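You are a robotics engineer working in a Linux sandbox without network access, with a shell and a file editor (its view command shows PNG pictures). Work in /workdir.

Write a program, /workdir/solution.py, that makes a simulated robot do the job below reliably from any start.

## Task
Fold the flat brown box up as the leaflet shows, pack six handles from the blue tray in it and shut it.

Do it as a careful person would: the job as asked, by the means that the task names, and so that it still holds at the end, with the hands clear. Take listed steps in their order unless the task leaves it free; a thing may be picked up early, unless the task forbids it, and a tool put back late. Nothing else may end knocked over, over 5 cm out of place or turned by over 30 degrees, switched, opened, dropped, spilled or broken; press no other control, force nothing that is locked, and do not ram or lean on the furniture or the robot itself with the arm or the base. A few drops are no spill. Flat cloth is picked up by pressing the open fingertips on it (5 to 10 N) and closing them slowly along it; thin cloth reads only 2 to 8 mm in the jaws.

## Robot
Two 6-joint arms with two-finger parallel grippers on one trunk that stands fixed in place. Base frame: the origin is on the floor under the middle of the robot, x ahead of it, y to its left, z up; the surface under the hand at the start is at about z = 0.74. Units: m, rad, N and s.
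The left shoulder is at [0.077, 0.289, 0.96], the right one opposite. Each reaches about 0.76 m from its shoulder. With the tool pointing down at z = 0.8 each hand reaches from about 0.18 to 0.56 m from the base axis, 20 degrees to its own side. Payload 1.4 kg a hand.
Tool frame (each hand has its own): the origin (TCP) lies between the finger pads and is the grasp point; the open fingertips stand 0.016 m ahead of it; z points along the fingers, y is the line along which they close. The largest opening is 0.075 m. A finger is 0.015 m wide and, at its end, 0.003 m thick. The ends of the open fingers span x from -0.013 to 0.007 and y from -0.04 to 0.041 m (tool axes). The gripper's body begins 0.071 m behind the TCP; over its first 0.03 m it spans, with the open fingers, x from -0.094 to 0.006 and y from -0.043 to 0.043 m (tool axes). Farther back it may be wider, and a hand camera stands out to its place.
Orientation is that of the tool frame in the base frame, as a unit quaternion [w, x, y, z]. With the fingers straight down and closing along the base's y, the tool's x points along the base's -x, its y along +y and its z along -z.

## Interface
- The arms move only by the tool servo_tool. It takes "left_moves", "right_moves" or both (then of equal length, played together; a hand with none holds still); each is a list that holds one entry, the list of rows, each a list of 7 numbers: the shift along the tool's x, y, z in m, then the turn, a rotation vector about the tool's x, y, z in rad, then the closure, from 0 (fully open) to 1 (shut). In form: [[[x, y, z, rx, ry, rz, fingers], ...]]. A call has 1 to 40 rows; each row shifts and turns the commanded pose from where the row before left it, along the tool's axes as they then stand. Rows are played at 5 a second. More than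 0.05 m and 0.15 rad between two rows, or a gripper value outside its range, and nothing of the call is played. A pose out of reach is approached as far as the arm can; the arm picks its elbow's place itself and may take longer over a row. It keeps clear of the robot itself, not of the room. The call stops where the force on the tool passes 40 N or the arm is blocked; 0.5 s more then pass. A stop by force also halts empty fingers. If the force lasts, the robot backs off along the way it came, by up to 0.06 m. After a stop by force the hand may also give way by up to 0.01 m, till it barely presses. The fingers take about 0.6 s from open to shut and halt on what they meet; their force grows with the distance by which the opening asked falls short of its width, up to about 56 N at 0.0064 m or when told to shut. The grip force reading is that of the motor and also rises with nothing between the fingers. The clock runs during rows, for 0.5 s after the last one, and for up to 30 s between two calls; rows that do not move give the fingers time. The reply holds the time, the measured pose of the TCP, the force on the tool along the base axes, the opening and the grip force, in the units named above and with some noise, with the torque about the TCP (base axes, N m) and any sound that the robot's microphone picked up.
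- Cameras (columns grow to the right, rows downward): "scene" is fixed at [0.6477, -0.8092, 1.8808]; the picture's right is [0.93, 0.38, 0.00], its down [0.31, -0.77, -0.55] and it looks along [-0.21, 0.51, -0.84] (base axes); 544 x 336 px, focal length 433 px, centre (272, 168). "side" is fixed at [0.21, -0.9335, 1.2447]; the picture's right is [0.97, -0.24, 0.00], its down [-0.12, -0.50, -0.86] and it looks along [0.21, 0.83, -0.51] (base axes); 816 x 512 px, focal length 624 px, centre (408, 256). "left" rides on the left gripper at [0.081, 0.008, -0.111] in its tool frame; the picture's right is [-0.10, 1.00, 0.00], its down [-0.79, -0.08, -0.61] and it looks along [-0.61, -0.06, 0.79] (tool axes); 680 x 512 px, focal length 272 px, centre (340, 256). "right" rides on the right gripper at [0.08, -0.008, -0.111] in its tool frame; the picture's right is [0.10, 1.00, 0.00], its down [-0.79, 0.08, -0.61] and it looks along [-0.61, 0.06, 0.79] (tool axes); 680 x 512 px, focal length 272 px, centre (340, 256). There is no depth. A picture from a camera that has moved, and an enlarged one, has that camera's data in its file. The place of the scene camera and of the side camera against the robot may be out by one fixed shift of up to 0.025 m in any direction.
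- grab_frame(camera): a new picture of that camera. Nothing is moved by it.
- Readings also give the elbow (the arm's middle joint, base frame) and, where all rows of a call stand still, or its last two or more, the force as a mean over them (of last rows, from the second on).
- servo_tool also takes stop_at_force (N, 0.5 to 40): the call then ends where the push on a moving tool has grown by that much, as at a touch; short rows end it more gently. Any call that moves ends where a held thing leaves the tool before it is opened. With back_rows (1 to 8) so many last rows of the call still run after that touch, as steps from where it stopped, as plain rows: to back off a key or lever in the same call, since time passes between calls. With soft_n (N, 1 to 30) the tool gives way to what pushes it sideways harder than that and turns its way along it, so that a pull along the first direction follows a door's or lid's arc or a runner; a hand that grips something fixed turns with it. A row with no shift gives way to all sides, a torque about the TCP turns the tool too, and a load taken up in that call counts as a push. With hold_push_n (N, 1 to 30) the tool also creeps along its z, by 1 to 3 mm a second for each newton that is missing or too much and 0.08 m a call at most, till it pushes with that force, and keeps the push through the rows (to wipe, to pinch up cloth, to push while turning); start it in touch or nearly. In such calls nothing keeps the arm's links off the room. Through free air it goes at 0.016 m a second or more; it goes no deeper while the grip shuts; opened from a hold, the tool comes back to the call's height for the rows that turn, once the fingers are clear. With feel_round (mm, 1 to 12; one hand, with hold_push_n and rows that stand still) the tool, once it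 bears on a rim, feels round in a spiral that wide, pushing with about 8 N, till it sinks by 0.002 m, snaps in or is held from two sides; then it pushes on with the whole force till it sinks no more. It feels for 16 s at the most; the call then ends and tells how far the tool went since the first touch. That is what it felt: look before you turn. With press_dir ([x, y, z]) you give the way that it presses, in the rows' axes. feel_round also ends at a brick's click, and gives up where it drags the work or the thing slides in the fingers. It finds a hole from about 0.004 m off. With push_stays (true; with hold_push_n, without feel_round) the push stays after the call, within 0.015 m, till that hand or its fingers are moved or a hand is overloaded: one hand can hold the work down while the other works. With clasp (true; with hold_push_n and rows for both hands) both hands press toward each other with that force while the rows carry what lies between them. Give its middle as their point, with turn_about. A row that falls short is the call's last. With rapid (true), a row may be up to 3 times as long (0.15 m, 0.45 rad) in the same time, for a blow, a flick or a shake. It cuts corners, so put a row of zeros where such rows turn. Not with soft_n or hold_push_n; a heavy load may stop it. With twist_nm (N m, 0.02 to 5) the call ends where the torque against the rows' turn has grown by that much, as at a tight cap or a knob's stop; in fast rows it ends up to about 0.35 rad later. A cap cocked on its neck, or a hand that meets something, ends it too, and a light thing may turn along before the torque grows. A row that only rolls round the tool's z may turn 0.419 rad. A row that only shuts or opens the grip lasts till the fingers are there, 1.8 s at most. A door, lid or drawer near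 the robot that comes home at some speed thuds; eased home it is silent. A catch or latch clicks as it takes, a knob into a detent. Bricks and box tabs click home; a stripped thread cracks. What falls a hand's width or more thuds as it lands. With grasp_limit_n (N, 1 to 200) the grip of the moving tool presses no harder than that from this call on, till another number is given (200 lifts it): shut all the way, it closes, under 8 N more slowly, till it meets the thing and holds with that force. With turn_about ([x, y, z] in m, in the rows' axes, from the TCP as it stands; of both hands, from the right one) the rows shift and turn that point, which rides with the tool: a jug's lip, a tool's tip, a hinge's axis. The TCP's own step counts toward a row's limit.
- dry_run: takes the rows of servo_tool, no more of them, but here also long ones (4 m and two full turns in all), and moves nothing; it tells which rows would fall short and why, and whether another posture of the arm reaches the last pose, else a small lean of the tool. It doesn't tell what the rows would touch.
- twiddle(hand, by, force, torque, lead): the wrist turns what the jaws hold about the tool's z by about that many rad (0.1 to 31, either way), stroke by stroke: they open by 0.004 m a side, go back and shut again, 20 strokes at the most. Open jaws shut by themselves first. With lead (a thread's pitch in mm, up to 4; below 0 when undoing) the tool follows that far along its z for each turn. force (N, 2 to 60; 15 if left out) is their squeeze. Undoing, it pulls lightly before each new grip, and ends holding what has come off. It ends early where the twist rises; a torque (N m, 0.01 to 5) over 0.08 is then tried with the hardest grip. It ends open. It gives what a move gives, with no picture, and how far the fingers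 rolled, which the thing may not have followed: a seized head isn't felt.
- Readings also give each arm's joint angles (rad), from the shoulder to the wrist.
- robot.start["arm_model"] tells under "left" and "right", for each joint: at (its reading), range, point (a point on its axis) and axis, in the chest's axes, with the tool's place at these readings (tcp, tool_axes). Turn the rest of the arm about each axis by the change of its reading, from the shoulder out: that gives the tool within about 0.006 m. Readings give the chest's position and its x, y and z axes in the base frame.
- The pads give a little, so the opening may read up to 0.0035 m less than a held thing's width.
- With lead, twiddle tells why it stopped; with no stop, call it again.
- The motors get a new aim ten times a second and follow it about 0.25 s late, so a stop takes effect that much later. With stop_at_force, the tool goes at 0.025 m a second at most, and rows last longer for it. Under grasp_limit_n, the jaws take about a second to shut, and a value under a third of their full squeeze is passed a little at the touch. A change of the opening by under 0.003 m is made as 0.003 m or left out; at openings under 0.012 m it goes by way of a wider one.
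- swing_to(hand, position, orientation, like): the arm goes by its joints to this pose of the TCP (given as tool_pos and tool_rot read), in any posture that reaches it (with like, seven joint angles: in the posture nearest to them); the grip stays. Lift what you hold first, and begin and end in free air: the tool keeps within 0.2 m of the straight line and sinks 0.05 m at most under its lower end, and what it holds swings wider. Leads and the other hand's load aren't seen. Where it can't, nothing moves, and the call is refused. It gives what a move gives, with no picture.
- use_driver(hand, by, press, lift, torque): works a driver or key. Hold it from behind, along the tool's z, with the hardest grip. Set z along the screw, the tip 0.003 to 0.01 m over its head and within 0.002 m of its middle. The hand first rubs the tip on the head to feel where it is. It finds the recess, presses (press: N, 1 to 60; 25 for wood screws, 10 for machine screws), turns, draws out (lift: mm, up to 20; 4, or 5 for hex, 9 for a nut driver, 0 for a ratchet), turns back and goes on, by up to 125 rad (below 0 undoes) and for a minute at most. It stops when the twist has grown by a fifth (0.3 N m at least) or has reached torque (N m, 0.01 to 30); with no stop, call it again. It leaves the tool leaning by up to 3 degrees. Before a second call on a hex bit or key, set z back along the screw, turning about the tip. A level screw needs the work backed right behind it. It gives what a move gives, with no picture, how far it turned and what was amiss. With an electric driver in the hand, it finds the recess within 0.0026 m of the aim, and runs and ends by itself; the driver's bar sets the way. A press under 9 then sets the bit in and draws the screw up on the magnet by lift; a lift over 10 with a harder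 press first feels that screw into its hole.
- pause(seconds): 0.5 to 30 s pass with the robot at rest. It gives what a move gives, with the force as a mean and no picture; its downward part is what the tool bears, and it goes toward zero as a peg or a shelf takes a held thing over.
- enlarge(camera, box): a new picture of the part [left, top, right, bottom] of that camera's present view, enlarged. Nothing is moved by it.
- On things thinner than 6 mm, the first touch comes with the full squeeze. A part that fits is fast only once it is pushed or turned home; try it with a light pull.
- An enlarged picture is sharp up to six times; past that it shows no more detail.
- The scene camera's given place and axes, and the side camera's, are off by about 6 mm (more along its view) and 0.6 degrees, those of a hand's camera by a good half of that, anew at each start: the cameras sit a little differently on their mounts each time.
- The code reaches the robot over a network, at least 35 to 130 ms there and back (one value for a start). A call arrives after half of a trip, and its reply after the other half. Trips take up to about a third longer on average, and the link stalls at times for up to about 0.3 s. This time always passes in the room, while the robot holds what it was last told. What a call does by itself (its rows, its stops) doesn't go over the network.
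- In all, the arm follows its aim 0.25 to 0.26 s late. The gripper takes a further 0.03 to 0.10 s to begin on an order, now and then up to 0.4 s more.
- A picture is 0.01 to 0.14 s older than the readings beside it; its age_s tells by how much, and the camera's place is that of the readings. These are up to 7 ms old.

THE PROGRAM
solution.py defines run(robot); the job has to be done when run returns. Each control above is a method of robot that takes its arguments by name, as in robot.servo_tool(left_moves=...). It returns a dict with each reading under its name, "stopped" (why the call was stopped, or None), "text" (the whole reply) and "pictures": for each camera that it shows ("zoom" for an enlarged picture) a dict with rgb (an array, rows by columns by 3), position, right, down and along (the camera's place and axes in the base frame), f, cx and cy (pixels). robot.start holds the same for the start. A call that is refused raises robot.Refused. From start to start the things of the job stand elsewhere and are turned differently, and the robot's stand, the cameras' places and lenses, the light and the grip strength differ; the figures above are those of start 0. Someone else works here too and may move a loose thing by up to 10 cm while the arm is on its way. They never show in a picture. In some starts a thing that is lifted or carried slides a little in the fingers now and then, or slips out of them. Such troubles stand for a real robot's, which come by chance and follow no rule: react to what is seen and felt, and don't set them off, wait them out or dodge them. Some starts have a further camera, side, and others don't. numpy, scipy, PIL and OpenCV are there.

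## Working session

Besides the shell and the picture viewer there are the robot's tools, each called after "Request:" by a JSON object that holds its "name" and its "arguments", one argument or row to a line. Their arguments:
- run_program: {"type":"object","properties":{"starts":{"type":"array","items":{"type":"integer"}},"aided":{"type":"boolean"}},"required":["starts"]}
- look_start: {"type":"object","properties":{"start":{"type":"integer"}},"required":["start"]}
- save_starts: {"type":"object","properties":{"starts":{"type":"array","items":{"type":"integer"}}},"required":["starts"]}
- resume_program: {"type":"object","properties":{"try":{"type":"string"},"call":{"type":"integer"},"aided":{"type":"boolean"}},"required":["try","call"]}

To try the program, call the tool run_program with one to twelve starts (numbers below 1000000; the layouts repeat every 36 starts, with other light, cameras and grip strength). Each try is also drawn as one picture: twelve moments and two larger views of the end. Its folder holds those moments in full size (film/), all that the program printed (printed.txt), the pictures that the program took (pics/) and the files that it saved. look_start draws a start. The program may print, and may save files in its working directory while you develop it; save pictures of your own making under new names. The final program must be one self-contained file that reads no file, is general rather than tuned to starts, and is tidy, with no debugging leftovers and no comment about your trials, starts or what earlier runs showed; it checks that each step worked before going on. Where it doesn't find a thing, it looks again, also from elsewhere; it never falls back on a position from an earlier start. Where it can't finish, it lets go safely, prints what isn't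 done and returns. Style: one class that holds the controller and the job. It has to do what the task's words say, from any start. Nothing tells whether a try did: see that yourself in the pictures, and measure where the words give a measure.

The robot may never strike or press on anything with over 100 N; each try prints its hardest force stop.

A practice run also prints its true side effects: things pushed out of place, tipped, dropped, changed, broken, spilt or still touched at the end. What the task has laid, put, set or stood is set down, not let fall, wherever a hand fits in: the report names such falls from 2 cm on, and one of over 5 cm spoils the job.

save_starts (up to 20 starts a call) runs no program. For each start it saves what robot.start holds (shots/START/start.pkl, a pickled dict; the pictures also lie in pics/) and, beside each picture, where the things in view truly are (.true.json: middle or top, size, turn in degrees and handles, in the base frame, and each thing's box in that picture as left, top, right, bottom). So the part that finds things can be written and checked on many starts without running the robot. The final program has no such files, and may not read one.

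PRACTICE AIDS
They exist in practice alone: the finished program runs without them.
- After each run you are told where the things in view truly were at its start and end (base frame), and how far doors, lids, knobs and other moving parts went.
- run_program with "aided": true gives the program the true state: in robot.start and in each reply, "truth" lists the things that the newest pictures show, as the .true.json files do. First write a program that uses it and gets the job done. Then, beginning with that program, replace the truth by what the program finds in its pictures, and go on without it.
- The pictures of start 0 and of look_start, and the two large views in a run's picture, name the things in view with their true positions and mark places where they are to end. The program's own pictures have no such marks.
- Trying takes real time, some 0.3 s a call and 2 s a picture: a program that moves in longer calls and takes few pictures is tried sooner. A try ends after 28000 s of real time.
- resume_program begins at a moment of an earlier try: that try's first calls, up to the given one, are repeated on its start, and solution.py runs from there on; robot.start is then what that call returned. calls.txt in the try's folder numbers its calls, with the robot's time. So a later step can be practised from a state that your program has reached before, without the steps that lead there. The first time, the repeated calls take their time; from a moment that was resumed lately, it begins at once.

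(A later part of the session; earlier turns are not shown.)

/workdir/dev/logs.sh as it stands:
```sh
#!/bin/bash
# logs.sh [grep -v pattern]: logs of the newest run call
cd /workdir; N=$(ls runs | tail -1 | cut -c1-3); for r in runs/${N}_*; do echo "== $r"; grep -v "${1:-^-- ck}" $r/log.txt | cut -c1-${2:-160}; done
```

```bash
cd /workdir; python3 dev/strip.py /workdir/solution.py; bash dev/logs.sh; cat /tmp/mock1.txt
```

```text
1919 lines; [0, 0, 0, 0]
== runs/124_start32
   seen #3 r sh 0.98 good 93 moved -120 -67 14 err 3 -7 1.6 |
   survey  0.188
   survey  0.188
   arrange  [ 308. -243.   12.] [ 338. -210.   12.]
   choose right 0 room 0.86 free 39
off     r #43 carried [ 330. -218.   12.] [5 -15 71] F -0 0 0  box 331 -217 11 t0 
   choose right (25, -1, 0) room 0.37 free -0
   NOTE 48 right hand out of reach, approached as far as the arm can: row 7 (row 7: the arm would meet the robot's body; short by 0.005 m and 0.017 rad)
   NOTE 49 right hand out of reach, approached as far as the arm can: row 1 (row 1: the arm would meet the robot's body; short by 0.012 m and 0.052 rad)
   LOST 49 right out of reach box 331 -217 11 t0 
at      l #49 [28 448 196|44 522 198] F 1 -0 0 gap 75.0 g 0 
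at      r #49 [-142 -25 -1|-67 -26 2] F 0 -1 12 gap 74.2 g 0 
   apart real 426 cmd 436 body 6
   lost  out of reach
   tight  right 3
   tight  right 3
   seen #62 l sh 0.98 good 247 moved 4 1 0 err 3 0 0.7 | ns -0 fs -0
   survey  0.188
   arrange  [ 334. -217.   12.] [ 344. -200.   12.]
   choose right 0 room 0.96 free 39
off     r #83 carried [ 337. -209.   11.] [2 -18 69] F -2 -0 -2  box 338 -207 11 t0 
   choose right (0, -1, 0) room 0.39 free 3
   NOTE 87 right hand out of reach, approached as far as the arm can: row 8 (row 8: the arm would meet the robot's body; short by 0.006 m and 0.017 rad)
   NOTE 88 right hand out of reach, approached as far as the arm can: row 1 (row 1: the arm would meet the robot's body; short by 0.015 m and 0.052 rad)
   LOST 88 right out of reach box 338 -207 11 t0 
at      l #88 [14 441 195|30 515 196] F 1 -1 0 gap 75.0 g 0 
at      r #88 [-141 -1 -1|-66 -1 2] F -0 -1 10 gap 74.4 g 0 
   apart real 394 cmd 411 body 4
   lost  out of reach
   seen #101 l sh 0.98 good 258 moved 2 2 0 err 2 -1 0.2 | ns 1 fs -0
   choose right (-25, -1, 0) room 0.40 free 1
   NOTE 105 right hand out of reach, approached as far as the arm can: row 7 (row 7: the arm would meet the robot's body; short by 0.006 m and 0.035 rad)
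   NOTE 106 right hand out of reach, approached as far as the arm can: row 1 (row 1: the arm would meet the robot's body; short by 0.015 m and 0.07 rad)
   LOST 106 right out of reach box 338 -207 11 t0 
at      l #106 [-91 149 206|-26 187 205] F 0 0 0 gap 75.0 g 0 
at      r #106 [-140 25 -1|-65 25 2] F -1 -1 9 gap 74.4 g 0 
   apart real 98 cmd 101 body 3
   lost  out of reach
   seen #120 l sh 0.98 good 256 moved 1 0 0 err 1 -0 0.2 | ns 1 fs -1
   choose right (0, -1, -10) room 0.41 free 8
off     r #128 nipped [-81 -0 66|-8 -1 51] F -2 1 1 gap 75.0 g 0 box 337 -207 11 t0 ns=14
   survey  0.188
   choose right (0, -1, np.float64(-20.0)) room 0.36 free -0 apart 28 share 1.00
   choose left ((np.float64(20.0), 66), (0, 12), 180) room 0.30 free 38 apart 28 share 1.00
pinned  l #145 [17 68 -2] F -0 2 16  
st      r #149 lifted [-115 -3 26|-52 -3 31] F -5 -1 -1 gap 63.5 g 3 
st      r #158 over [-56 -2 26|-17 -2 26] F -6 -0 8 gap 39.6 g 2 
off     r #164 near side [-99 -2 91|-60 -3 91] F 0 0 -1 gap 39.0 g 0 box 339 -207 12 t0 ns=83
   survey  0.188
   arrange  [ 335. -208.   11.] [ 375. -200.    2.]
   choose right ('near side', 0, -1, 0) room 0.31 free 11
hold    r #178 [-90 0 20|-88 0 20] F 3 -1 -1 gap 2.1 g 58 
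off     r #186 carried [ 370. -199.    2.] [-97 -2 72|-67 -2 72] F 1 1 -1 gap 30.0 g 0 box 376 -200 2 t0 
   choose right (0, 1, 0) room 0.39 free 47
off     r #194 nipped [12 -1 47|86 -1 63] F 2 1 -1 gap 75.0 g 0 box 377 -200 2 t0 fs=8
   choose right (0, 1, 0) room 0.39 free 47
off     r #203 nipped [14 -2 49|88 -2 64] F 2 0 -1 gap 75.0 g 0 box 377 -201 2 t0 fs=17
   choose right (-20, -1, np.float64(10.0)) room 0.49 free 42 apart 24 share 1.00
   choose left ((np.float64(-40.0), 84), (0, 12), 225) room 0.37 free 27 apart 24 share 1.00
pinned  l #211 [-39 87 -1] F -3 1 17  
st      r #215 lifted [109 -24 25|45 -23 32] F 9 0 -2 gap 63.4 g 2 
st      r #224 over [53 -22 24|14 -22 25] F 6 -2 4 gap 39.2 g 2 
off     r #230 far side [98 -17 93|59 -19 93] F 1 0 -1 gap 38.8 g 0 box 371 -204 -1 t0 fs=82
END box 371 -204 -1 t0 
UNFINISHED enough
== runs/124_start33
   seen #3 r sh 0.97 good 128 moved 52 -121 -25 err 1 2 1.0 |
   survey  0.32
   survey  0.32
   arrange  [ 481. -300.  -25.] [ 390. -210.  -25.]
   choose right 0 room 0.71 free 39
   seen #42 r sh 0.97 good 140 moved 15 -14 4 err -2 3 0.7 |
off     r #42 carried [ 405. -224.  -20.] [-22 -12 68] F -0 -0 -0  box 407 -227 -21 t0 
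   choose right (0, 1, 0) room 0.59 free 47
off     r #50 nipped [-10 2 51|-83 2 66] F -2 -1 0 gap 75.0 g 0 box 408 -227 -22 t0 ns=14
   choose right (0, 1, np.float64(-20.0)) room 0.50 free 52 apart 23 share 1.00
   choose left ((0, 84), (-15, 32), 180) room 0.15 free 24 apart 23 share 0.77
pinned  l #57 [-4 83 -1] F 1 -0 10  
st      r #61 lifted [-46 -3 37|-109 -3 31] F -4 -2 -2 gap 63.5 g 2 
st      r #70 over [-19 -2 26|-60 -2 27] F -6 -0 6 gap 40.7 g 2 
off     r #76 near side [-58 -2 92|-99 -1 92] F 1 0 1 gap 40.3 g 0 box 411 -228 -20 t0 ns=82
   survey  0.32
   arrange  [ 411. -226.  -19.] [ 370. -210.    4.]
   choose right ('near side', 0, 1, 0) room 0.50 free 16
hold    r #89 [-89 0 21|-91 0 21] F 1 1 0 gap 2.1 g 51 
off     r #97 carried [ 367. -213.    3.] [-72 1 73|-102 1 73] F 0 -0 -2 gap 30.0 g 0 box 371 -214 3 t0 
   choose right (0, 1, 0) room 0.41 free 47
off     r #106 nipped [12 -2 49|86 -1 64] F 3 -0 0 gap 75.0 g 0 box 371 -214 3 t0 fs=10
   choose right (0, 1, 0) room 0.41 free 47
off     r #115 nipped [11 -2 47|85 -2 62] F 2 -0 -1 gap 74.9 g 0 box 373 -214 3 t0 fs=20
   choose right (-20, 1, np.float64(20.0)) room 0.61 free 16 apart 36 share 1.00
   choose left ((0, 84), (0, 12), 225) room 0.39 free 9 apart 36 share 1.00
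pinned  l #122 [0 86 -1] F -0 -0 18  
st      r #127 lifted [45 -21 32|108 -22 26] F 7 -2 -0 gap 63.5 g 2 
st      r #136 over [14 -22 24|54 -22 24] F 5 -1 4 gap 39.7 g 2 
off     r #142 far side [58 -17 93|97 -16 92] F -1 -0 -0 gap 39.3 g 0 box 364 -215 -2 t0 fs=81
END box 364 -215 -2 t0 
UNFINISHED enough
3 [ 418. -295.    0.]
   next_side  arrange [ 418. -295.    0.] [ 400. -260.    4.]
   raise_front  arrange [ 400. -260.    4.] [ 370. -270.    4.]
   roll_front  arrange [ 370. -270.    4.] [ 360. -200.  -20.]
   raise_lid  arrange [ 358. -207.  -20.] [ 380. -170.  -26.]
   fold_wing far wing right (((107, -200), -1, 30), 0, 151) room 0.07 free -5 apart 45 share 1.00
   fold_wing near wing arrange [ 380. -170.  -26.] [ 420. -170.  -12.]
   fold_wing near wing right (((-107, -200), -1, 30), 0, 151) room 0.21 free -5 apart 23 share 1.00
   fold_flap  arrange [ 420. -170.  -12.] [ 380. -170.  -26.]
   [ 0.383  0.153  0.757 -1.466] (37, -40) (np.float64(-0.14795447364600756), 'left', (np.float64(-1.4660765716752369), 0, 43), 43)
   calls 518 rows 3712 pics 121 38 s
14 [ 506. -101.   -3.]
   next_side  arrange [ 506. -101.   -3.] [ 420. -190.    4.]
   fold_ear far front ear arrange [ 420. -190.    4.] [ 440. -190.    2.]
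   fold_ear near back ear arrange [ 440. -190.    2.] [ 470. -190.    4.]
   roll_front  arrange [ 470. -190.    4.] [ 430. -110.  -24.]
   fold_wing far wing right (((107, -200), -1, 30), 10, 151) room 0.13 free -5 apart 43 share 1.00
   fold_wing near wing right (((-107, -231), -1, 30), 10, 151) room 0.19 free -5 apart 42 share 1.00
   calls 490 rows 3425 pics 114 26 s
20 [384. -86. -10.]
   next_side  arrange [384. -86. -10.] [ 390. -190.    4.]
   roll_front  arrange [ 390. -190.    4.] [ 400. -110.  -26.]
   fold_wing far wing right (((107, -200), -1, 30), 10, 151) room 0.23 free -5 apart 35 share 1.00
   fold_wing near wing right (((-107, -231), -1, 30), 20, 151) room 0.32 free -5 apart 41 share 1.00
   fold_flap  right (((0, -284), -1, 66), 10, 100) room 0.13 free -5 apart 81 share 1.00
   calls 458 rows 3199 pics 102 29 s
22 [ 370. -198.   16.]
   next_side  arrange [ 370. -198.   16.] [ 390. -190.    4.]
   roll_front  arrange [ 390. -190.    4.] [ 410. -110.  -26.]
   fold_wing far wing right (((107, -200), -1, 30), 10, 151) room 0.20 free -5 apart 36 share 1.00
   fold_wing near wing right (((-107, -231), -1, 30), 20, 151) room 0.32 free -5 apart 42 share 1.00
   fold_flap  right (((0, -284), -1, 66), 0, 100) room 0.13 free -1 apart 83 share 1.00
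   calls 458 rows 3199 pics 102 29 s
25 [ 447. -178.   -4.]
   next_side  arrange [ 447. -178.   -4.] [ 390. -190.    4.]
   roll_front  arrange [ 390. -190.    4.] [ 410. -110.  -26.]
   fold_wing far wing right (((107, -200), -1, 30), 10, 151) room 0.20 free -5 apart 36 share 1.00
   fold_wing near wing right (((-107, -231), -1, 30), 20, 151) room 0.32 free -5 apart 42 share 1.00
   fold_flap  right (((0, -284), -1, 66), 0, 100) room 0.13 free -1 apart 83 share 1.00
   calls 458 rows 3206 pics 102 31 s
34 [ 358. -114.   -8.]
   next_side  arrange [ 358. -114.   -8.] [ 370. -190.    2.]
   roll_front  arrange [ 370. -190.    2.] [ 380. -110.  -24.]
   fold_wing far wing right (((107, -200), -1, 30), 10, 151) room 0.24 free -5 apart 33 share 1.00
   fold_wing near wing right (((-107, -200), -1, 30), 20, 157) room 0.24 free -14 apart 34 share 1.00
   fold_flap  right (((0, -284), -1, 78), 0, 100) room 0.05 free 15 apart 81 share 1.00
   calls 458 rows 3153 pics 102 37 s
35 [ 428. -204.    4.]
   next_side  arrange [ 428. -204.    4.] [ 390. -200.    4.]
   roll_front  arrange [ 390. -200.    4.] [ 410. -150.  -26.]
   raise_lid  arrange [ 406. -157.  -26.] [ 410. -110.  -26.]
   fold_wing far wing right (((107, -200), -1, 30), 10, 151) room 0.27 free -5 apart 35 share 1.00
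   fold_wing near wing right (((-107, -231), -1, 30), 10, 151) room 0.23 free -5 apart 43 share 1.00
   fold_flap  right (((0, -284), -1, 66), 0, 100) room 0.10 free -1 apart 82 share 1.00
   calls 467 rows 3234 pics 104 32 s
2 [ 499. -175.  -13.]
   next_side  arrange [ 499. -175.  -13.] [ 420. -200.    4.]
   fold_ear far front ear arrange [ 420. -200.    4.] [ 440. -200.    2.]
   fold_ear near back ear arrange [ 440. -200.    2.] [ 470. -200.    4.]
   raise_front  arrange [ 470. -200.    4.] [ 420. -220.    4.]
   roll_front  arrange [ 420. -220.    4.] [ 430. -160.  -24.]
   raise_lid  arrange [ 427. -167.  -24.] [ 430. -130.  -24.]
   fold_wing far wing right (((107, -200), -1, 30), 10, 151) room 0.12 free -5 apart 44 share 1.00
   fold_wing near wing right (((-107, -231), -1, 30), 20, 151) room 0.26 free -5 apart 41 share 1.00
   [0.402 0.122 0.757 0.349] (37, -40) (np.float64(0.06528933626657951), 'left', (np.float64(0.3490658503988659), 0, 24), 36)
   calls 508 rows 3515 pics 118 24 s
4 [368. -62. -18.]
   next_side  arrange [368. -62. -18.] [ 390. -190.    4.]
   roll_front  arrange [ 390. -190.    4.] [ 400. -110.  -26.]
   fold_wing far wing right (((107, -200), -1, 30), 10, 151) room 0.23 free -5 apart 35 share 1.00
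   fold_wing near wing right (((-107, -231), -1, 30), 20, 151) room 0.32 free -5 apart 41 share 1.00
   fold_flap  right (((0, -284), -1, 66), 10, 100) room 0.13 free -5 apart 81 share 1.00
   calls 458 rows 3202 pics 102 32 s
13 [ 506. -150.  -13.]
   next_side  arrange [ 506. -150.  -13.] [ 420. -190.    4.]
   fold_ear far front ear arrange [ 420. -190.    4.] [ 440. -190.    2.]
   fold_ear near back ear arrange [ 440. -190.    2.] [ 470. -190.    4.]
   roll_front  arrange [ 470. -190.    4.] [ 430. -110.  -24.]
   fold_wing far wing right (((107, -200), -1, 30), 10, 151) room 0.13 free -5 apart 43 share 1.00
   fold_wing near wing right (((-107, -231), -1, 30), 10, 151) room 0.19 free -5 apart 42 share 1.00
   [0.655 0.119 0.757 0.105] (37, -40) (np.float64(0.039883014113106574), 'left', (np.float64(0.10471975511965978), -12, 35), 35)
   calls 490 rows 3389 pics 114 26 s
```

```bash
cd /workdir; cp solution.py dev/solution_125.py; rm -rf dev/src_125; cp -r src dev/src_125; (OMP_NUM_THREADS=1 python3 dev/mockf.py "[8]" 2>&1 | tail -4) & (OMP_NUM_THREADS=1 python3 dev/mockf.py "[33]" 2>&1 | tail -4); wait; grep -n "note(\|open(\|pickle\|truth" solution.py | head; tail -5 solution.py
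```

```text
8 [ 441. -203.  -14.]
   calls 476 rows 3253 pics 106 32 s
33 [ 481. -303.  -26.]
   calls 507 rows 3493 pics 122 34 s
            self.clear()


def run(robot):
    BoxPacker(robot).work()
```

Request:
{"name": "run_program", "arguments": {
  "starts": [68,69,147,50,36,42,44,45,48,55,77,79]
}}

```text
start 68: the program ran to its end; ended at 1273 s after 679 calls; force stops 0; side effects: none; picture: runs/125_start68/film.png
truly, at the start (base frame, m): flat brown box middle [0.307, -0.24, 0.741], turned -168.0 degrees; handle middle [0.331, 0.043, 0.757], turned -94.0 degrees; flat brown box inside top [0.308, -0.242, 0.743], turned -168.0 degrees; handle middle [0.5, 0.05, 0.757], turned -90.0 degrees; handle middle [0.328, 0.115, 0.757], turned -84.0 degrees; handle middle [0.416, 0.046, 0.757], turned -83.0 degrees; handle middle [0.413, 0.118, 0.757], turned -91.0 degrees; handle middle [0.498, 0.121, 0.757], turned -80.0 degrees; flat brown box front wall middle [0.286, -0.142, 0.741], turned to -0.0 degrees (shut 90.0, open 0.0); flat brown box wall top middle [0.28, -0.115, 0.741], turned to -0.0 degrees (shut 90.0, open 0.0); flat brown box inner wall middle [0.274, -0.089, 0.741], turned to 0.0 degrees (shut 90.0, open 0.0); flat brown box left front ear middle [0.393, -0.117, 0.741], turned to -0.0 degrees (shut 90.0, open 0.0); flat brown box right front ear middle [0.177, -0.164, 0.741], turned to -0.0 degrees (shut 90.0, open 0.0); flat brown box left side middle [0.415, -0.217, 0.741], turned to 0.0 degrees (shut 90.0, open 0.0); flat brown box right side middle [0.199, -0.264, 0.741], turned to 0.0 degrees (shut 90.0, open 0.0); flat brown box back wall middle [0.329, -0.339, 0.741], turned to -0.0 degrees (shut 90.0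, open 0.0)
truly, at the end (base frame, m): flat brown box middle [0.431, -0.116, 0.741], turned 158.0 degrees; handle middle [0.447, -0.168, 0.756], turned -110.0 degrees; flat brown box inside top [0.431, -0.117, 0.743], turned 158.0 degrees; handle middle [0.477, -0.095, 0.756], turned -116.0 degrees; handle middle [0.465, -0.131, 0.756], turned -110.0 degrees; handle middle [0.379, -0.138, 0.756], turned -110.0 degrees; handle middle [0.409, -0.068, 0.756], turned -109.0 degrees; handle middle [0.394, -0.103, 0.756], turned -110.0 degrees; flat brown box right back ear middle [0.348, -0.161, 0.766], turned to 89.4 degrees (shut 90.0, open 0.0); flat brown box back wall middle [0.402, -0.188, 0.766], turned to 87.2 degrees (shut 90.0, open 0.0); flat brown box left back ear middle [0.459, -0.206, 0.766], turned to 89.4 degrees (shut 90.0, open 0.0); flat brown box lid middle [0.428, -0.122, 0.792], turned to 90.6 degrees (shut 90.0, open 0.0); blue tray middle [0.414, 0.082, 0.746], turned -88.0 degrees; flat brown box right lid wing middle [0.353, -0.088, 0.774], turned to 87.6 degrees (shut 90.0, open 0.0); flat brown box right side middle [0.351, -0.083, 0.766], turned to 89.0 degrees (shut 90.0, open 0.0); flat brown box left lid wing middle [0.507, -0.15, 0.774], turned to 87.6 degrees (shut 90.0, open 0.0)
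truly, parts that move: flat brown box front wall turns from 90 (shut) to 0 (open) degrees: -0 at the start, -0 to 91.2 on the way, 89.4 at the end; flat brown box wall top turns from 90 (shut) to 0 (open) degrees: -0 at the start, -0.1 to 98.8 on the way, 83 at the end; flat brown box inner wall turns from 90 (shut) to 0 (open) degrees: 0 at the start, 0 to 108.5 on the way, 96.1 at the end; flat brown box left front ear turns from 90 (shut) to 0 (open) degrees: -0 at the start, -10.1 to 148.1 on the way, 89.6 at the end; flat brown box right front ear turns from 90 (shut) to 0 (open) degrees: -0 at the start, -9 to 157 on the way, 89.6 at the end; flat brown box left side turns from 90 (shut) to 0 (open) degrees: 0 at the start, 0 to 141.1 on the way, 89 at the end; flat brown box right side turns from 90 (shut) to 0 (open) degrees: 0 at the start, 0 to 140.5 on the way, 89 at the end; flat brown box back wall turns from 90 (shut) to 0 (open) degrees: -0 at the start, -0.4 to 90.5 on the way, 87.2 at the end
The box is folded, holds the six handles and is shut.

start 69: the program ran to its end; ended at 1502 s after 791 calls; force stops 0; side effects: none; picture: runs/125_start69/film.png
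truly, at the start (base frame, m): flat brown box middle [0.482, -0.303, 0.741], turned 154.0 degrees; handle middle [0.615, 0.054, 0.757], turned -99.0 degrees; flat brown box inside top [0.481, -0.304, 0.743], turned 154.0 degrees; handle middle [0.594, -0.015, 0.757], turned -109.0 degrees; handle middle [0.513, 0.009, 0.757], turned -102.0 degrees; handle middle [0.452, 0.103, 0.757], turned -103.0 degrees; handle middle [0.431, 0.034, 0.757], turned -113.0 degrees; handle middle [0.533, 0.078, 0.757], turned -110.0 degrees; flat brown box right front ear middle [0.426, -0.162, 0.741], turned to -0.0 degrees (shut 90.0, open 0.0); flat brown box right side middle [0.382, -0.255, 0.741], turned to 0.0 degrees (shut 90.0, open 0.0); blue tray middle [0.523, 0.044, 0.746], turned -107.0 degrees; flat brown box right back ear middle [0.339, -0.345, 0.741], turned to 0.0 degrees (shut 90.0, open 0.0); flat brown box front wall middle [0.525, -0.212, 0.741], turned to -0.0 degrees (shut 90.0, open 0.0); flat brown box wall top middle [0.537, -0.187, 0.741], turned to -0.0 degrees (shut 90.0, open 0.0); flat brown box inner wall middle [0.549, -0.163, 0.741], turned to 0.0 degrees (shut 90.0, open 0.0); flat brown box back wall middle [0.438, -0.393, 0.741], turned to -0.0 degrees (shut 90.0, open 0.0)
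truly, at the end (base frame, m): flat brown box middle [0.416, -0.122, 0.741], turned 156.0 degrees; handle middle [0.429, -0.173, 0.756], turned -112.0 degrees; flat brown box inside top [0.415, -0.124, 0.743], turned 156.0 degrees; handle middle [0.452, -0.101, 0.756], turned -111.0 degrees; handle middle [0.439, -0.136, 0.756], turned -113.0 degrees; handle middle [0.363, -0.144, 0.756], turned -117.0 degrees; handle middle [0.4, -0.072, 0.756], turned -112.0 degrees; handle middle [0.381, -0.11, 0.756], turned -114.0 degrees; flat brown box right back ear middle [0.331, -0.165, 0.766], turned to 89.4 degrees (shut 90.0, open 0.0); flat brown box back wall middle [0.384, -0.193, 0.766], turned to 87.2 degrees (shut 90.0, open 0.0); flat brown box left back ear middle [0.441, -0.214, 0.766], turned to 89.4 degrees (shut 90.0, open 0.0); flat brown box lid middle [0.413, -0.129, 0.792], turned to 90.5 degrees (shut 90.0, open 0.0); flat brown box right lid wing middle [0.339, -0.092, 0.774], turned to 87.6 degrees (shut 90.0, open 0.0); flat brown box right side middle [0.337, -0.087, 0.766], turned to 88.9 degrees (shut 90.0, open 0.0); flat brown box left lid wing middle [0.49, -0.159, 0.774], turned to 87.7 degrees (shut 90.0, open 0.0); flat brown box left side middle [0.495, -0.157, 0.766], turned to 89.3 degrees (shut 90.0, open 0.0)
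truly, parts that move: flat brown box right front ear turns from 90 (shut) to 0 (open) degrees: -0 at the start, -7.1 to 156.9 on the way, 89.6 at the end; flat brown box right side turns from 90 (shut) to 0 (open) degrees: 0 at the start, 0 to 139.7 on the way, 88.9 at the end; flat brown box right back ear turns from 90 (shut) to 0 (open) degrees: 0 at the start, -7.4 to 156.8 on the way, 89.4 at the end; flat brown box front wall turns from 90 (shut) to 0 (open) degrees: -0 at the start, -2.3 to 91.4 on the way, 89.5 at the end; flat brown box wall top turns from 90 (shut) to 0 (open) degrees: -0 at the start, -0.2 to 98.2 on the way, 80.9 at the end; flat brown box inner wall turns from 90 (shut) to 0 (open) degrees: 0 at the start, -0.2 to 108.7 on the way, 98.1 at the end; flat brown box back wall turns from 90 (shut) to 0 (open) degrees: -0 at the start, -1.7 to 90.6 on the way, 87.2 at the end; flat brown box right lid wing turns from 90 (shut) to 0 (open) degrees: 0 at the start, 0 to 149.6 on the way, 87.6 at the end
Letting go and looking again: the box has moved.
The box is folded, holds the six handles and is shut.

start 147: the program ran to its end; ended at 1502 s after 768 calls; force stops 0; side effects: none; picture: runs/125_start147/film.png
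truly, at the start (base frame, m): flat brown box middle [0.418, -0.295, 0.741], turned -180.0 degrees; handle middle [0.489, 0.003, 0.757], turned -160.0 degrees; flat brown box inside top [0.418, -0.297, 0.743], turned -180.0 degrees; handle middle [0.419, -0.012, 0.757], turned -170.0 degrees; handle middle [0.383, 0.154, 0.757], turned -174.0 degrees; handle middle [0.401, 0.071, 0.757], turned -163.0 degrees; handle middle [0.471, 0.086, 0.757], turned -171.0 degrees; handle middle [0.453, 0.169, 0.757], turned -164.0 degrees; flat brown box right front ear middle [0.307, -0.193, 0.741], turned to -0.0 degrees (shut 90.0, open 0.0); flat brown box inner wall middle [0.417, -0.14, 0.741], turned to 0.0 degrees (shut 90.0, open 0.0); flat brown box wall top middle [0.417, -0.167, 0.741], turned to -0.0 degrees (shut 90.0, open 0.0); flat brown box front wall middle [0.418, -0.194, 0.741], turned to -0.0 degrees (shut 90.0, open 0.0); flat brown box right side middle [0.308, -0.296, 0.741], turned to 0.0 degrees (shut 90.0, open 0.0); flat brown box left front ear middle [0.528, -0.192, 0.741], turned to -0.0 degrees (shut 90.0, open 0.0); flat brown box right back ear middle [0.309, -0.396, 0.741], turned to 0.0 degrees (shut 90.0, open 0.0); blue tray middle [0.436, 0.078, 0.746], turned -168.0 degrees
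truly, at the end (base frame, m): flat brown box middle [0.379, -0.159, 0.741], turned 156.0 degrees; handle middle [0.399, -0.213, 0.756], turned -114.0 degrees; flat brown box inside top [0.379, -0.161, 0.743], turned 156.0 degrees; handle middle [0.418, -0.139, 0.756], turned -114.0 degrees; handle middle [0.411, -0.178, 0.756], turned 65.0 degrees; handle middle [0.323, -0.179, 0.756], turned -113.0 degrees; handle middle [0.36, -0.113, 0.756], turned -113.0 degrees; handle middle [0.34, -0.145, 0.756], turned -112.0 degrees; flat brown box back wall middle [0.348, -0.23, 0.766], turned to 87.3 degrees (shut 90.0, open 0.0); flat brown box right back ear middle [0.295, -0.202, 0.766], turned to 89.6 degrees (shut 90.0, open 0.0); flat brown box left back ear middle [0.404, -0.251, 0.766], turned to 89.5 degrees (shut 90.0, open 0.0); flat brown box lid middle [0.376, -0.166, 0.791], turned to 91.4 degrees (shut 90.0, open 0.0); flat brown box right lid wing middle [0.303, -0.129, 0.773], turned to 88.4 degrees (shut 90.0, open 0.0); flat brown box right side middle [0.3, -0.123, 0.766], turned to 89.0 degrees (shut 90.0, open 0.0); flat brown box left lid wing middle [0.453, -0.196, 0.773], turned to 87.6 degrees (shut 90.0, open 0.0); flat brown box left side middle [0.459, -0.195, 0.766], turned to 89.0 degrees (shut 90.0, open 0.0)
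truly, parts that move: flat brown box right front ear turns from 90 (shut) to 0 (open) degrees: -0 at the start, -0.5 to 156.2 on the way, 89.6 at the end; flat brown box inner wall turns from 90 (shut) to 0 (open) degrees: 0 at the start, 0 to 108.5 on the way, 98.7 at the end; flat brown box wall top turns from 90 (shut) to 0 (open) degrees: -0 at the start, -0.2 to 97.3 on the way, 80.3 at the end; flat brown box front wall turns from 90 (shut) to 0 (open) degrees: -0 at the start, -1.6 to 91.3 on the way, 89.5 at the end; flat brown box right side turns from 90 (shut) to 0 (open) degrees: 0 at the start, 0 to 126.1 on the way, 89 at the end; flat brown box left front ear turns from 90 (shut) to 0 (open) degrees: -0 at the start, -11.6 to 150.2 on the way, 89.6 at the end; flat brown box right back ear turns from 90 (shut) to 0 (open) degrees: 0 at the start, 0 to 156.7 on the way, 89.6 at the end; flat brown box back wall turns from 90 (shut) to 0 (open) degrees: -0 at the start, -2 to 90.6 on the way, 87.3 at the end
Letting go and looking again: the box has moved.
The box is folded, holds the six handles and is shut.

start 50: the program ran to its end; ended at 1400 s after 752 calls; force stops 0; side effects: none; picture: runs/125_start50/film.png
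truly, at the start (base frame, m): flat brown box middle [0.506, -0.101, 0.741], turned 177.0 degrees; handle middle [0.675, 0.244, 0.757], turned -93.0 degrees; flat brown box inside top [0.506, -0.103, 0.743], turned 177.0 degrees; handle middle [0.592, 0.26, 0.757], turned -104.0 degrees; handle middle [0.495, 0.205, 0.757], turned -107.0 degrees; handle middle [0.508, 0.276, 0.757], turned -97.0 degrees; handle middle [0.578, 0.189, 0.757], turned -96.0 degrees; handle middle [0.662, 0.173, 0.757], turned -103.0 degrees; flat brown box right front ear middle [0.401, 0.007, 0.741], turned to -0.0 degrees (shut 90.0, open 0.0); flat brown box right side middle [0.395, -0.095, 0.741], turned to 0.0 degrees (shut 90.0, open 0.0); flat brown box right back ear middle [0.39, -0.195, 0.741], turned to 0.0 degrees (shut 90.0, open 0.0); blue tray middle [0.585, 0.225, 0.746], turned -101.0 degrees; flat brown box inner wall middle [0.514, 0.054, 0.741], turned to 0.0 degrees (shut 90.0, open 0.0); flat brown box front wall middle [0.511, -0.001, 0.741], turned to -0.0 degrees (shut 90.0, open 0.0); flat brown box wall top middle [0.513, 0.027, 0.741], turned to -0.0 degrees (shut 90.0, open 0.0); flat brown box back wall middle [0.5, -0.202, 0.741], turned to -0.0 degrees (shut 90.0, open 0.0)
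truly, at the end (base frame, m): flat brown box middle [0.439, -0.111, 0.741], turned 160.0 degrees; handle middle [0.453, -0.16, 0.756], turned -108.0 degrees; flat brown box inside top [0.438, -0.113, 0.743], turned 160.0 degrees; handle middle [0.48, -0.088, 0.756], turned -108.0 degrees; handle middle [0.471, -0.125, 0.756], turned -112.0 degrees; handle middle [0.386, -0.134, 0.756], turned -108.0 degrees; handle middle [0.416, -0.066, 0.756], turned -111.0 degrees; handle middle [0.406, -0.105, 0.756], turned -112.0 degrees; flat brown box right back ear middle [0.358, -0.16, 0.766], turned to 89.4 degrees (shut 90.0, open 0.0); flat brown box back wall middle [0.413, -0.184, 0.766], turned to 87.2 degrees (shut 90.0, open 0.0); flat brown box left back ear middle [0.471, -0.2, 0.766], turned to 89.4 degrees (shut 90.0, open 0.0); flat brown box lid middle [0.436, -0.118, 0.793], turned to 90.0 degrees (shut 90.0, open 0.0); flat brown box right lid wing middle [0.36, -0.086, 0.775], turned to 87.5 degrees (shut 90.0, open 0.0); flat brown box right side middle [0.357, -0.082, 0.766], turned to 88.9 degrees (shut 90.0, open 0.0); flat brown box left lid wing middle [0.516, -0.142, 0.775], turned to 87.5 degrees (shut 90.0, open 0.0); flat brown box left side middle [0.521, -0.141, 0.766], turned to 88.9 degrees (shut 90.0, open 0.0)
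truly, parts that move: flat brown box right front ear turns from 90 (shut) to 0 (open) degrees: -0 at the start, -6.7 to 156.8 on the way, 89.6 at the end; flat brown box right side turns from 90 (shut) to 0 (open) degrees: 0 at the start, 0 to 139.3 on the way, 88.9 at the end; flat brown box right back ear turns from 90 (shut) to 0 (open) degrees: 0 at the start, -6.7 to 157.3 on the way, 89.4 at the end; flat brown box inner wall turns from 90 (shut) to 0 (open) degrees: 0 at the start, 0 to 111.4 on the way, 98.9 at the end; flat brown box front wall turns from 90 (shut) to 0 (open) degrees: -0 at the start, -1.1 to 91.4 on the way, 89.5 at the end; flat brown box wall top turns from 90 (shut) to 0 (open) degrees: -0 at the start, -0.2 to 97.8 on the way, 80.1 at the end; flat brown box back wall turns from 90 (shut) to 0 (open) degrees: -0 at the start, -1 to 90.6 on the way, 87.2 at the end; flat brown box right lid wing turns from 90 (shut) to 0 (open) degrees: 0 at the start, 0 to 148.4 on the way, 87.5 at the end
The box is folded, holds the six handles and is shut.

start 36: the program ran to its end; ended at 1335 s after 679 calls; force stops 0; side effects: none; picture: runs/125_start36/film.png
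truly, at the start (base frame, m): flat brown box middle [0.385, -0.231, 0.741], turned -180.0 degrees; handle middle [0.368, 0.07, 0.757], turned 73.0 degrees; flat brown box inside top [0.385, -0.233, 0.743], turned -180.0 degrees; handle middle [0.399, 0.135, 0.757], turned 63.0 degrees; handle middle [0.445, 0.034, 0.757], turned 62.0 degrees; handle middle [0.476, 0.099, 0.757], turned 70.0 degrees; handle middle [0.553, 0.063, 0.757], turned 59.0 degrees; handle middle [0.522, -0.002, 0.757], turned 69.0 degrees; flat brown box front wall middle [0.384, -0.131, 0.741], turned to -0.0 degrees (shut 90.0, open 0.0); flat brown box right side middle [0.274, -0.232, 0.741], turned to 0.0 degrees (shut 90.0, open 0.0); flat brown box wall top middle [0.384, -0.103, 0.741], turned to -0.0 degrees (shut 90.0, open 0.0); flat brown box right front ear middle [0.274, -0.13, 0.741], turned to -0.0 degrees (shut 90.0, open 0.0); flat brown box inner wall middle [0.384, -0.076, 0.741], turned to 0.0 degrees (shut 90.0, open 0.0); flat brown box back wall middle [0.386, -0.332, 0.741], turned to -0.0 degrees (shut 90.0, open 0.0); flat brown box left side middle [0.495, -0.231, 0.741], turned to 0.0 degrees (shut 90.0, open 0.0); flat brown box right back ear middle [0.275, -0.332, 0.741], turned to 0.0 degrees (shut 90.0, open 0.0)
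truly, at the end (base frame, m): flat brown box middle [0.416, -0.115, 0.741], turned 156.0 degrees; handle middle [0.438, -0.168, 0.756], turned 66.0 degrees; flat brown box inside top [0.415, -0.116, 0.743], turned 156.0 degrees; handle middle [0.47, -0.101, 0.756], turned 67.0 degrees; handle middle [0.446, -0.128, 0.756], turned -115.0 degrees; handle middle [0.371, -0.14, 0.756], turned 65.0 degrees; handle middle [0.404, -0.07, 0.756], turned 65.0 degrees; handle middle [0.391, -0.107, 0.756], turned 66.0 degrees; flat brown box right back ear middle [0.332, -0.157, 0.766], turned to 89.5 degrees (shut 90.0, open 0.0); flat brown box back wall middle [0.385, -0.186, 0.766], turned to 87.2 degrees (shut 90.0, open 0.0); flat brown box left back ear middle [0.441, -0.206, 0.766], turned to 89.5 degrees (shut 90.0, open 0.0); flat brown box lid middle [0.413, -0.121, 0.792], turned to 91.0 degrees (shut 90.0, open 0.0); flat brown box right lid wing middle [0.339, -0.084, 0.773], turned to 87.6 degrees (shut 90.0, open 0.0); flat brown box right side middle [0.337, -0.079, 0.766], turned to 89.0 degrees (shut 90.0, open 0.0); flat brown box left lid wing middle [0.49, -0.152, 0.773], turned to 87.6 degrees (shut 90.0, open 0.0); flat brown box left side middle [0.496, -0.15, 0.766], turned to 89.0 degrees (shut 90.0, open 0.0)
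truly, parts that move: flat brown box front wall turns from 90 (shut) to 0 (open) degrees: -0 at the start, -0.1 to 91.4 on the way, 89.4 at the end; flat brown box right side turns from 90 (shut) to 0 (open) degrees: 0 at the start, 0 to 140.6 on the way, 89 at the end; flat brown box wall top turns from 90 (shut) to 0 (open) degrees: -0 at the start, -0.2 to 98.1 on the way, 81.9 at the end; flat brown box right front ear turns from 90 (shut) to 0 (open) degrees: -0 at the start, -9.1 to 156.6 on the way, 89.6 at the end; flat brown box inner wall turns from 90 (shut) to 0 (open) degrees: 0 at the start, 0 to 107.2 on the way, 97.2 at the end; flat brown box back wall turns from 90 (shut) to 0 (open) degrees: -0 at the start, -1.1 to 90.6 on the way, 87.2 at the end; flat brown box left side turns from 90 (shut) to 0 (open) degrees: 0 at the start, 0 to 139.6 on the way, 89 at the end; flat brown box right back ear turns from 90 (shut) to 0 (open) degrees: 0 at the start, -9.4 to 156.9 on the way, 89.5 at the end
The box is folded, holds the six handles and is shut.

start 42: the program ran to its end; ended at 73 s after 30 calls; force stops 0; side effects: none; picture: runs/125_start42/film.png
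truly, at the start (base frame, m): flat brown box middle [0.475, -0.174, 0.741], turned -161.0 degrees; handle middle [0.578, 0.077, 0.757], turned -81.0 degrees; flat brown box inside top [0.475, -0.175, 0.743], turned -161.0 degrees; handle middle [0.573, 0.149, 0.757], turned -89.0 degrees; handle middle [0.658, 0.155, 0.757], turned -78.0 degrees; handle middle [0.494, 0.071, 0.757], turned -92.0 degrees; handle middle [0.663, 0.083, 0.757], turned -88.0 degrees; handle middle [0.488, 0.142, 0.757], turned -82.0 degrees; flat brown box right front ear middle [0.337, -0.114, 0.741], turned to -0.0 degrees (shut 90.0, open 0.0); flat brown box right side middle [0.37, -0.21, 0.741], turned to 0.0 degrees (shut 90.0, open 0.0); flat brown box front wall middle [0.441, -0.079, 0.741], turned to -0.0 degrees (shut 90.0, open 0.0); flat brown box wall top middle [0.432, -0.053, 0.741], turned to -0.0 degrees (shut 90.0, open 0.0); flat brown box inner wall middle [0.423, -0.027, 0.741], turned to 0.0 degrees (shut 90.0, open 0.0); flat brown box right back ear middle [0.404, -0.305, 0.741], turned to 0.0 degrees (shut 90.0, open 0.0); flat brown box left front ear middle [0.545, -0.04, 0.741], turned to -0.0 degrees (shut 90.0, open 0.0); blue tray middle [0.576, 0.113, 0.746], turned -86.0 degrees
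truly, at the end (base frame, m): flat brown box middle [0.475, -0.174, 0.741], turned -161.0 degrees; handle middle [0.578, 0.077, 0.757], turned -81.0 degrees; flat brown box inside top [0.475, -0.175, 0.743], turned -161.0 degrees; handle middle [0.573, 0.149, 0.757], turned -89.0 degrees; handle middle [0.658, 0.155, 0.757], turned -78.0 degrees; handle middle [0.494, 0.071, 0.757], turned -92.0 degrees; handle middle [0.663, 0.083, 0.757], turned -88.0 degrees; handle middle [0.488, 0.142, 0.757], turned -82.0 degrees; flat brown box right back ear middle [0.404, -0.305, 0.741], turned to 0.0 degrees (shut 90.0, open 0.0); flat brown box right side middle [0.37, -0.21, 0.741], turned to 0.0 degrees (shut 90.0, open 0.0); flat brown box right lid wing middle [0.446, -0.395, 0.741], turned to 0.0 degrees (shut 90.0, open 0.0); flat brown box right front ear middle [0.337, -0.114, 0.741], turned to -0.0 degrees (shut 90.0, open 0.0); flat brown box back wall middle [0.508, -0.269, 0.741], turned to -0.0 degrees (shut 90.0, open 0.0); flat brown box lid middle [0.54, -0.359, 0.741], turned to 0.0 degrees (shut 90.0, open 0.0); flat brown box front wall middle [0.441, -0.079, 0.741], turned to -0.0 degrees (shut 90.0, open 0.0); flat brown box lid flap middle [0.57, -0.445, 0.741], turned to 0.0 degrees (shut 90.0, open 0.0)
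truly, parts that move: flat brown box right front ear turns from 90 (shut) to 0 (open) degrees: -0 at the start, -0 to -0 on the way, -0 at the end; flat brown box right side turns from 90 (shut) to 0 (open) degrees: 0 at the start, 0 to 0 on the way, 0 at the end; flat brown box front wall turns from 90 (shut) to 0 (open) degrees: -0 at the start, -0 to -0 on the way, -0 at the end; flat brown box wall top turns from 90 (shut) to 0 (open) degrees: -0 at the start, -0 to -0 on the way, -0 at the end; flat brown box inner wall turns from 90 (shut) to 0 (open) degrees: 0 at the start, 0 to 0 on the way, 0 at the end; flat brown box right back ear turns from 90 (shut) to 0 (open) degrees: 0 at the start, 0 to 0 on the way, 0 at the end; flat brown box left front ear turns from 90 (shut) to 0 (open) degrees: -0 at the start, -0 to -0 on the way, -0 at the end; flat brown box back wall turns from 90 (shut) to 0 (open) degrees: -0 at the start, -0 to -0 on the way, -0 at the end
Letting go and looking again: the box is not seen as expected.
Letting go and looking again: the box is not seen as expected.
Letting go and looking again: the box is not seen as expected.
The job is not done: the blank is not seen well enough.

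start 44: the program ran to its end; ended at 1305 s after 688 calls; force stops 0; side effects: none; picture: runs/125_start44/film.png
truly, at the start (base frame, m): flat brown box middle [0.441, -0.203, 0.741], turned 166.0 degrees; handle middle [0.454, 0.075, 0.757], turned 108.0 degrees; flat brown box inside top [0.441, -0.205, 0.743], turned 166.0 degrees; handle middle [0.349, 0.111, 0.757], turned 109.0 degrees; handle middle [0.508, 0.172, 0.757], turned 105.0 degrees; handle middle [0.374, 0.044, 0.757], turned 119.0 degrees; handle middle [0.428, 0.142, 0.757], turned 116.0 degrees; handle middle [0.533, 0.105, 0.757], turned 115.0 degrees; flat brown box right front ear middle [0.358, -0.077, 0.741], turned to -0.0 degrees (shut 90.0, open 0.0); flat brown box right side middle [0.333, -0.177, 0.741], turned to 0.0 degrees (shut 90.0, open 0.0); flat brown box front wall middle [0.465, -0.105, 0.741], turned to -0.0 degrees (shut 90.0, open 0.0); flat brown box wall top middle [0.471, -0.079, 0.741], turned to -0.0 degrees (shut 90.0, open 0.0); flat brown box right back ear middle [0.31, -0.274, 0.741], turned to 0.0 degrees (shut 90.0, open 0.0); flat brown box inner wall middle [0.478, -0.053, 0.741], turned to 0.0 degrees (shut 90.0, open 0.0); flat brown box back wall middle [0.417, -0.301, 0.741], turned to -0.0 degrees (shut 90.0, open 0.0); blue tray middle [0.441, 0.108, 0.746], turned 111.0 degrees
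truly, at the end (base frame, m): flat brown box middle [0.427, -0.119, 0.741], turned 156.0 degrees; handle middle [0.446, -0.175, 0.756], turned 70.0 degrees; flat brown box inside top [0.426, -0.121, 0.743], turned 156.0 degrees; handle middle [0.482, -0.104, 0.756], turned 66.0 degrees; handle middle [0.462, -0.14, 0.756], turned 67.0 degrees; handle middle [0.383, -0.145, 0.756], turned 67.0 degrees; handle middle [0.413, -0.073, 0.756], turned 67.0 degrees; handle middle [0.395, -0.11, 0.756], turned 67.0 degrees; flat brown box right back ear middle [0.342, -0.162, 0.766], turned to 89.3 degrees (shut 90.0, open 0.0); flat brown box back wall middle [0.395, -0.19, 0.766], turned to 87.1 degrees (shut 90.0, open 0.0); flat brown box left back ear middle [0.451, -0.21, 0.765], turned to 89.4 degrees (shut 90.0, open 0.0); flat brown box lid middle [0.424, -0.126, 0.793], turned to 89.7 degrees (shut 90.0, open 0.0); flat brown box right lid wing middle [0.35, -0.089, 0.775], turned to 87.8 degrees (shut 90.0, open 0.0); flat brown box right side middle [0.347, -0.084, 0.766], turned to 88.8 degrees (shut 90.0, open 0.0); blue tray middle [0.441, 0.108, 0.746], turned 111.0 degrees; flat brown box left lid wing middle [0.501, -0.156, 0.775], turned to 87.9 degrees (shut 90.0, open 0.0)
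truly, parts that move: flat brown box right front ear turns from 90 (shut) to 0 (open) degrees: -0 at the start, -6.8 to 157.1 on the way, 89.6 at the end; flat brown box right side turns from 90 (shut) to 0 (open) degrees: 0 at the start, 0 to 139.5 on the way, 88.8 at the end; flat brown box front wall turns from 90 (shut) to 0 (open) degrees: -0 at the start, -0 to 91.1 on the way, 89.4 at the end; flat brown box wall top turns from 90 (shut) to 0 (open) degrees: -0 at the start, -0.3 to 98.6 on the way, 81.9 at the end; flat brown box right back ear turns from 90 (shut) to 0 (open) degrees: 0 at the start, -7.1 to 156.4 on the way, 89.3 at the end; flat brown box inner wall turns from 90 (shut) to 0 (open) degrees: 0 at the start, -0.1 to 107.6 on the way, 97.1 at the end; flat brown box back wall turns from 90 (shut) to 0 (open) degrees: -0 at the start, -1.5 to 90.6 on the way, 87.1 at the end; flat brown box right lid wing turns from 90 (shut) to 0 (open) degrees: 0 at the start, 0 to 150.1 on the way, 87.8 at the end
The box is folded, holds the six handles and is shut.

start 45: the program ran to its end; ended at 1193 s after 641 calls; force stops 0; side effects: none; picture: runs/125_start45/film.png
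truly, at the start (base frame, m): flat brown box middle [0.412, -0.144, 0.741], turned 157.0 degrees; handle middle [0.474, 0.238, 0.757], turned -91.0 degrees; flat brown box inside top [0.411, -0.146, 0.743], turned 157.0 degrees; handle middle [0.392, 0.162, 0.757], turned -94.0 degrees; handle middle [0.562, 0.169, 0.757], turned -90.0 degrees; handle middle [0.477, 0.166, 0.757], turned -83.0 degrees; handle middle [0.389, 0.234, 0.757], turned -84.0 degrees; handle middle [0.558, 0.241, 0.757], turned -80.0 degrees; flat brown box right side middle [0.31, -0.101, 0.741], turned to 0.0 degrees (shut 90.0, open 0.0); flat brown box right front ear middle [0.35, -0.007, 0.741], turned to -0.0 degrees (shut 90.0, open 0.0); flat brown box right back ear middle [0.271, -0.193, 0.741], turned to 0.0 degrees (shut 90.0, open 0.0); flat brown box front wall middle [0.451, -0.052, 0.741], turned to -0.0 degrees (shut 90.0, open 0.0); flat brown box wall top middle [0.462, -0.026, 0.741], turned to -0.0 degrees (shut 90.0, open 0.0); flat brown box back wall middle [0.373, -0.237, 0.741], turned to -0.0 degrees (shut 90.0, open 0.0); flat brown box inner wall middle [0.473, -0.002, 0.741], turned to 0.0 degrees (shut 90.0, open 0.0); flat brown box left side middle [0.514, -0.188, 0.741], turned to 0.0 degrees (shut 90.0, open 0.0)
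truly, at the end (base frame, m): flat brown box middle [0.414, -0.114, 0.741], turned 158.0 degrees; handle middle [0.427, -0.165, 0.756], turned -113.0 degrees; flat brown box inside top [0.413, -0.115, 0.743], turned 158.0 degrees; handle middle [0.457, -0.093, 0.756], turned -110.0 degrees; handle middle [0.446, -0.131, 0.756], turned -112.0 degrees; handle middle [0.362, -0.136, 0.756], turned -115.0 degrees; handle middle [0.379, -0.101, 0.756], turned -112.0 degrees; flat brown box right back ear middle [0.331, -0.159, 0.766], turned to 89.5 degrees (shut 90.0, open 0.0); flat brown box back wall middle [0.385, -0.186, 0.766], turned to 87.2 degrees (shut 90.0, open 0.0); flat brown box left back ear middle [0.442, -0.204, 0.766], turned to 89.5 degrees (shut 90.0, open 0.0); flat brown box lid middle [0.411, -0.12, 0.792], turned to 91.1 degrees (shut 90.0, open 0.0); blue tray middle [0.475, 0.202, 0.746], turned -88.0 degrees; flat brown box right lid wing middle [0.336, -0.086, 0.773], turned to 87.6 degrees (shut 90.0, open 0.0); flat brown box right side middle [0.334, -0.081, 0.766], turned to 89.0 degrees (shut 90.0, open 0.0); flat brown box left lid wing middle [0.489, -0.148, 0.773], turned to 87.6 degrees (shut 90.0, open 0.0); flat brown box left side middle [0.495, -0.147, 0.766], turned to 89.0 degrees (shut 90.0, open 0.0)
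truly, parts that move: flat brown box right side turns from 90 (shut) to 0 (open) degrees: 0 at the start, 0 to 140.2 on the way, 89 at the end; flat brown box right front ear turns from 90 (shut) to 0 (open) degrees: -0 at the start, -8.2 to 156.3 on the way, 89.6 at the end; flat brown box right back ear turns from 90 (shut) to 0 (open) degrees: 0 at the start, -8.5 to 156.7 on the way, 89.5 at the end; flat brown box front wall turns from 90 (shut) to 0 (open) degrees: -0 at the start, -0.1 to 91.2 on the way, 89.5 at the end; flat brown box wall top turns from 90 (shut) to 0 (open) degrees: -0 at the start, -0.2 to 98.4 on the way, 81.4 at the end; flat brown box back wall turns from 90 (shut) to 0 (open) degrees: -0 at the start, -0.6 to 90.6 on the way, 87.2 at the end; flat brown box inner wall turns from 90 (shut) to 0 (open) degrees: 0 at the start, 0 to 107.6 on the way, 97.7 at the end; flat brown box left side turns from 90 (shut) to 0 (open) degrees: 0 at the start, 0 to 138.9 on the way, 89 at the end
The box is folded, holds the six handles and is shut.

start 48: the program ran to its end; ended at 1309 s after 695 calls; force stops 0; side effects: none; picture: runs/125_start48/film.png
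truly, at the start (base frame, m): flat brown box middle [0.394, -0.096, 0.741], turned -176.0 degrees; handle middle [0.41, 0.228, 0.757], turned -89.0 degrees; flat brown box inside top [0.395, -0.097, 0.743], turned -176.0 degrees; handle middle [0.579, 0.219, 0.757], turned -85.0 degrees; handle middle [0.406, 0.156, 0.757], turned -99.0 degrees; handle middle [0.49, 0.151, 0.757], turned -88.0 degrees; handle middle [0.494, 0.223, 0.757], turned -96.0 degrees; handle middle [0.575, 0.147, 0.757], turned -95.0 degrees; flat brown box right side middle [0.284, -0.103, 0.741], turned to 0.0 degrees (shut 90.0, open 0.0); flat brown box right front ear middle [0.278, -0.001, 0.741], turned to -0.0 degrees (shut 90.0, open 0.0); flat brown box front wall middle [0.388, 0.005, 0.741], turned to -0.0 degrees (shut 90.0, open 0.0); flat brown box wall top middle [0.386, 0.032, 0.741], turned to -0.0 degrees (shut 90.0, open 0.0); flat brown box right back ear middle [0.291, -0.203, 0.741], turned to 0.0 degrees (shut 90.0, open 0.0); flat brown box back wall middle [0.401, -0.196, 0.741], turned to -0.0 degrees (shut 90.0, open 0.0); flat brown box inner wall middle [0.385, 0.059, 0.741], turned to 0.0 degrees (shut 90.0, open 0.0); flat brown box left side middle [0.505, -0.089, 0.741], turned to 0.0 degrees (shut 90.0, open 0.0)
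truly, at the end (base frame, m): flat brown box middle [0.414, -0.123, 0.741], turned 156.0 degrees; handle middle [0.426, -0.172, 0.756], turned -113.0 degrees; flat brown box inside top [0.413, -0.124, 0.743], turned 156.0 degrees; handle middle [0.462, -0.104, 0.756], turned -114.0 degrees; handle middle [0.441, -0.139, 0.756], turned -113.0 degrees; flat brown box right back ear middle [0.329, -0.166, 0.766], turned to 89.4 degrees (shut 90.0, open 0.0); flat brown box back wall middle [0.383, -0.194, 0.766], turned to 87.1 degrees (shut 90.0, open 0.0); flat brown box left back ear middle [0.439, -0.214, 0.766], turned to 89.4 degrees (shut 90.0, open 0.0); flat brown box lid middle [0.411, -0.13, 0.793], turned to 90.1 degrees (shut 90.0, open 0.0); flat brown box right lid wing middle [0.337, -0.093, 0.775], turned to 87.6 degrees (shut 90.0, open 0.0); flat brown box right side middle [0.334, -0.088, 0.766], turned to 88.9 degrees (shut 90.0, open 0.0); blue tray middle [0.493, 0.187, 0.746], turned -93.0 degrees; flat brown box left lid wing middle [0.488, -0.159, 0.775], turned to 87.5 degrees (shut 90.0, open 0.0); flat brown box left side middle [0.494, -0.158, 0.766], turned to 88.9 degrees (shut 90.0, open 0.0); bare sleeve middle [0.325, -0.617, 0.748], turned 78.0 degrees; flat brown box lid flap middle [0.44, -0.063, 0.777], turned to 89.0 degrees (shut 90.0, open 0.0)
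truly, parts that move: flat brown box right side turns from 90 (shut) to 0 (open) degrees: 0 at the start, 0 to 140.2 on the way, 88.9 at the end; flat brown box right front ear turns from 90 (shut) to 0 (open) degrees: -0 at the start, -8.4 to 157.1 on the way, 89.6 at the end; flat brown box front wall turns from 90 (shut) to 0 (open) degrees: -0 at the start, -3.3 to 91.4 on the way, 89.4 at the end; flat brown box wall top turns from 90 (shut) to 0 (open) degrees: -0 at the start, -0.2 to 98.7 on the way, 82 at the end; flat brown box right back ear turns from 90 (shut) to 0 (open) degrees: 0 at the start, -8.6 to 156.9 on the way, 89.4 at the end; flat brown box back wall turns from 90 (shut) to 0 (open) degrees: -0 at the start, -0.3 to 90.6 on the way, 87.1 at the end; flat brown box inner wall turns from 90 (shut) to 0 (open) degrees: 0 at the start, 0 to 108.1 on the way, 97.1 at the end; flat brown box left side turns from 90 (shut) to 0 (open) degrees: 0 at the start, 0 to 138.9 on the way, 88.9 at the end
The box is folded, holds the six handles and is shut.

start 55: the program ran to its end; ended at 1338 s after 683 calls; force stops 0; side effects: none; picture: runs/125_start55/film.png
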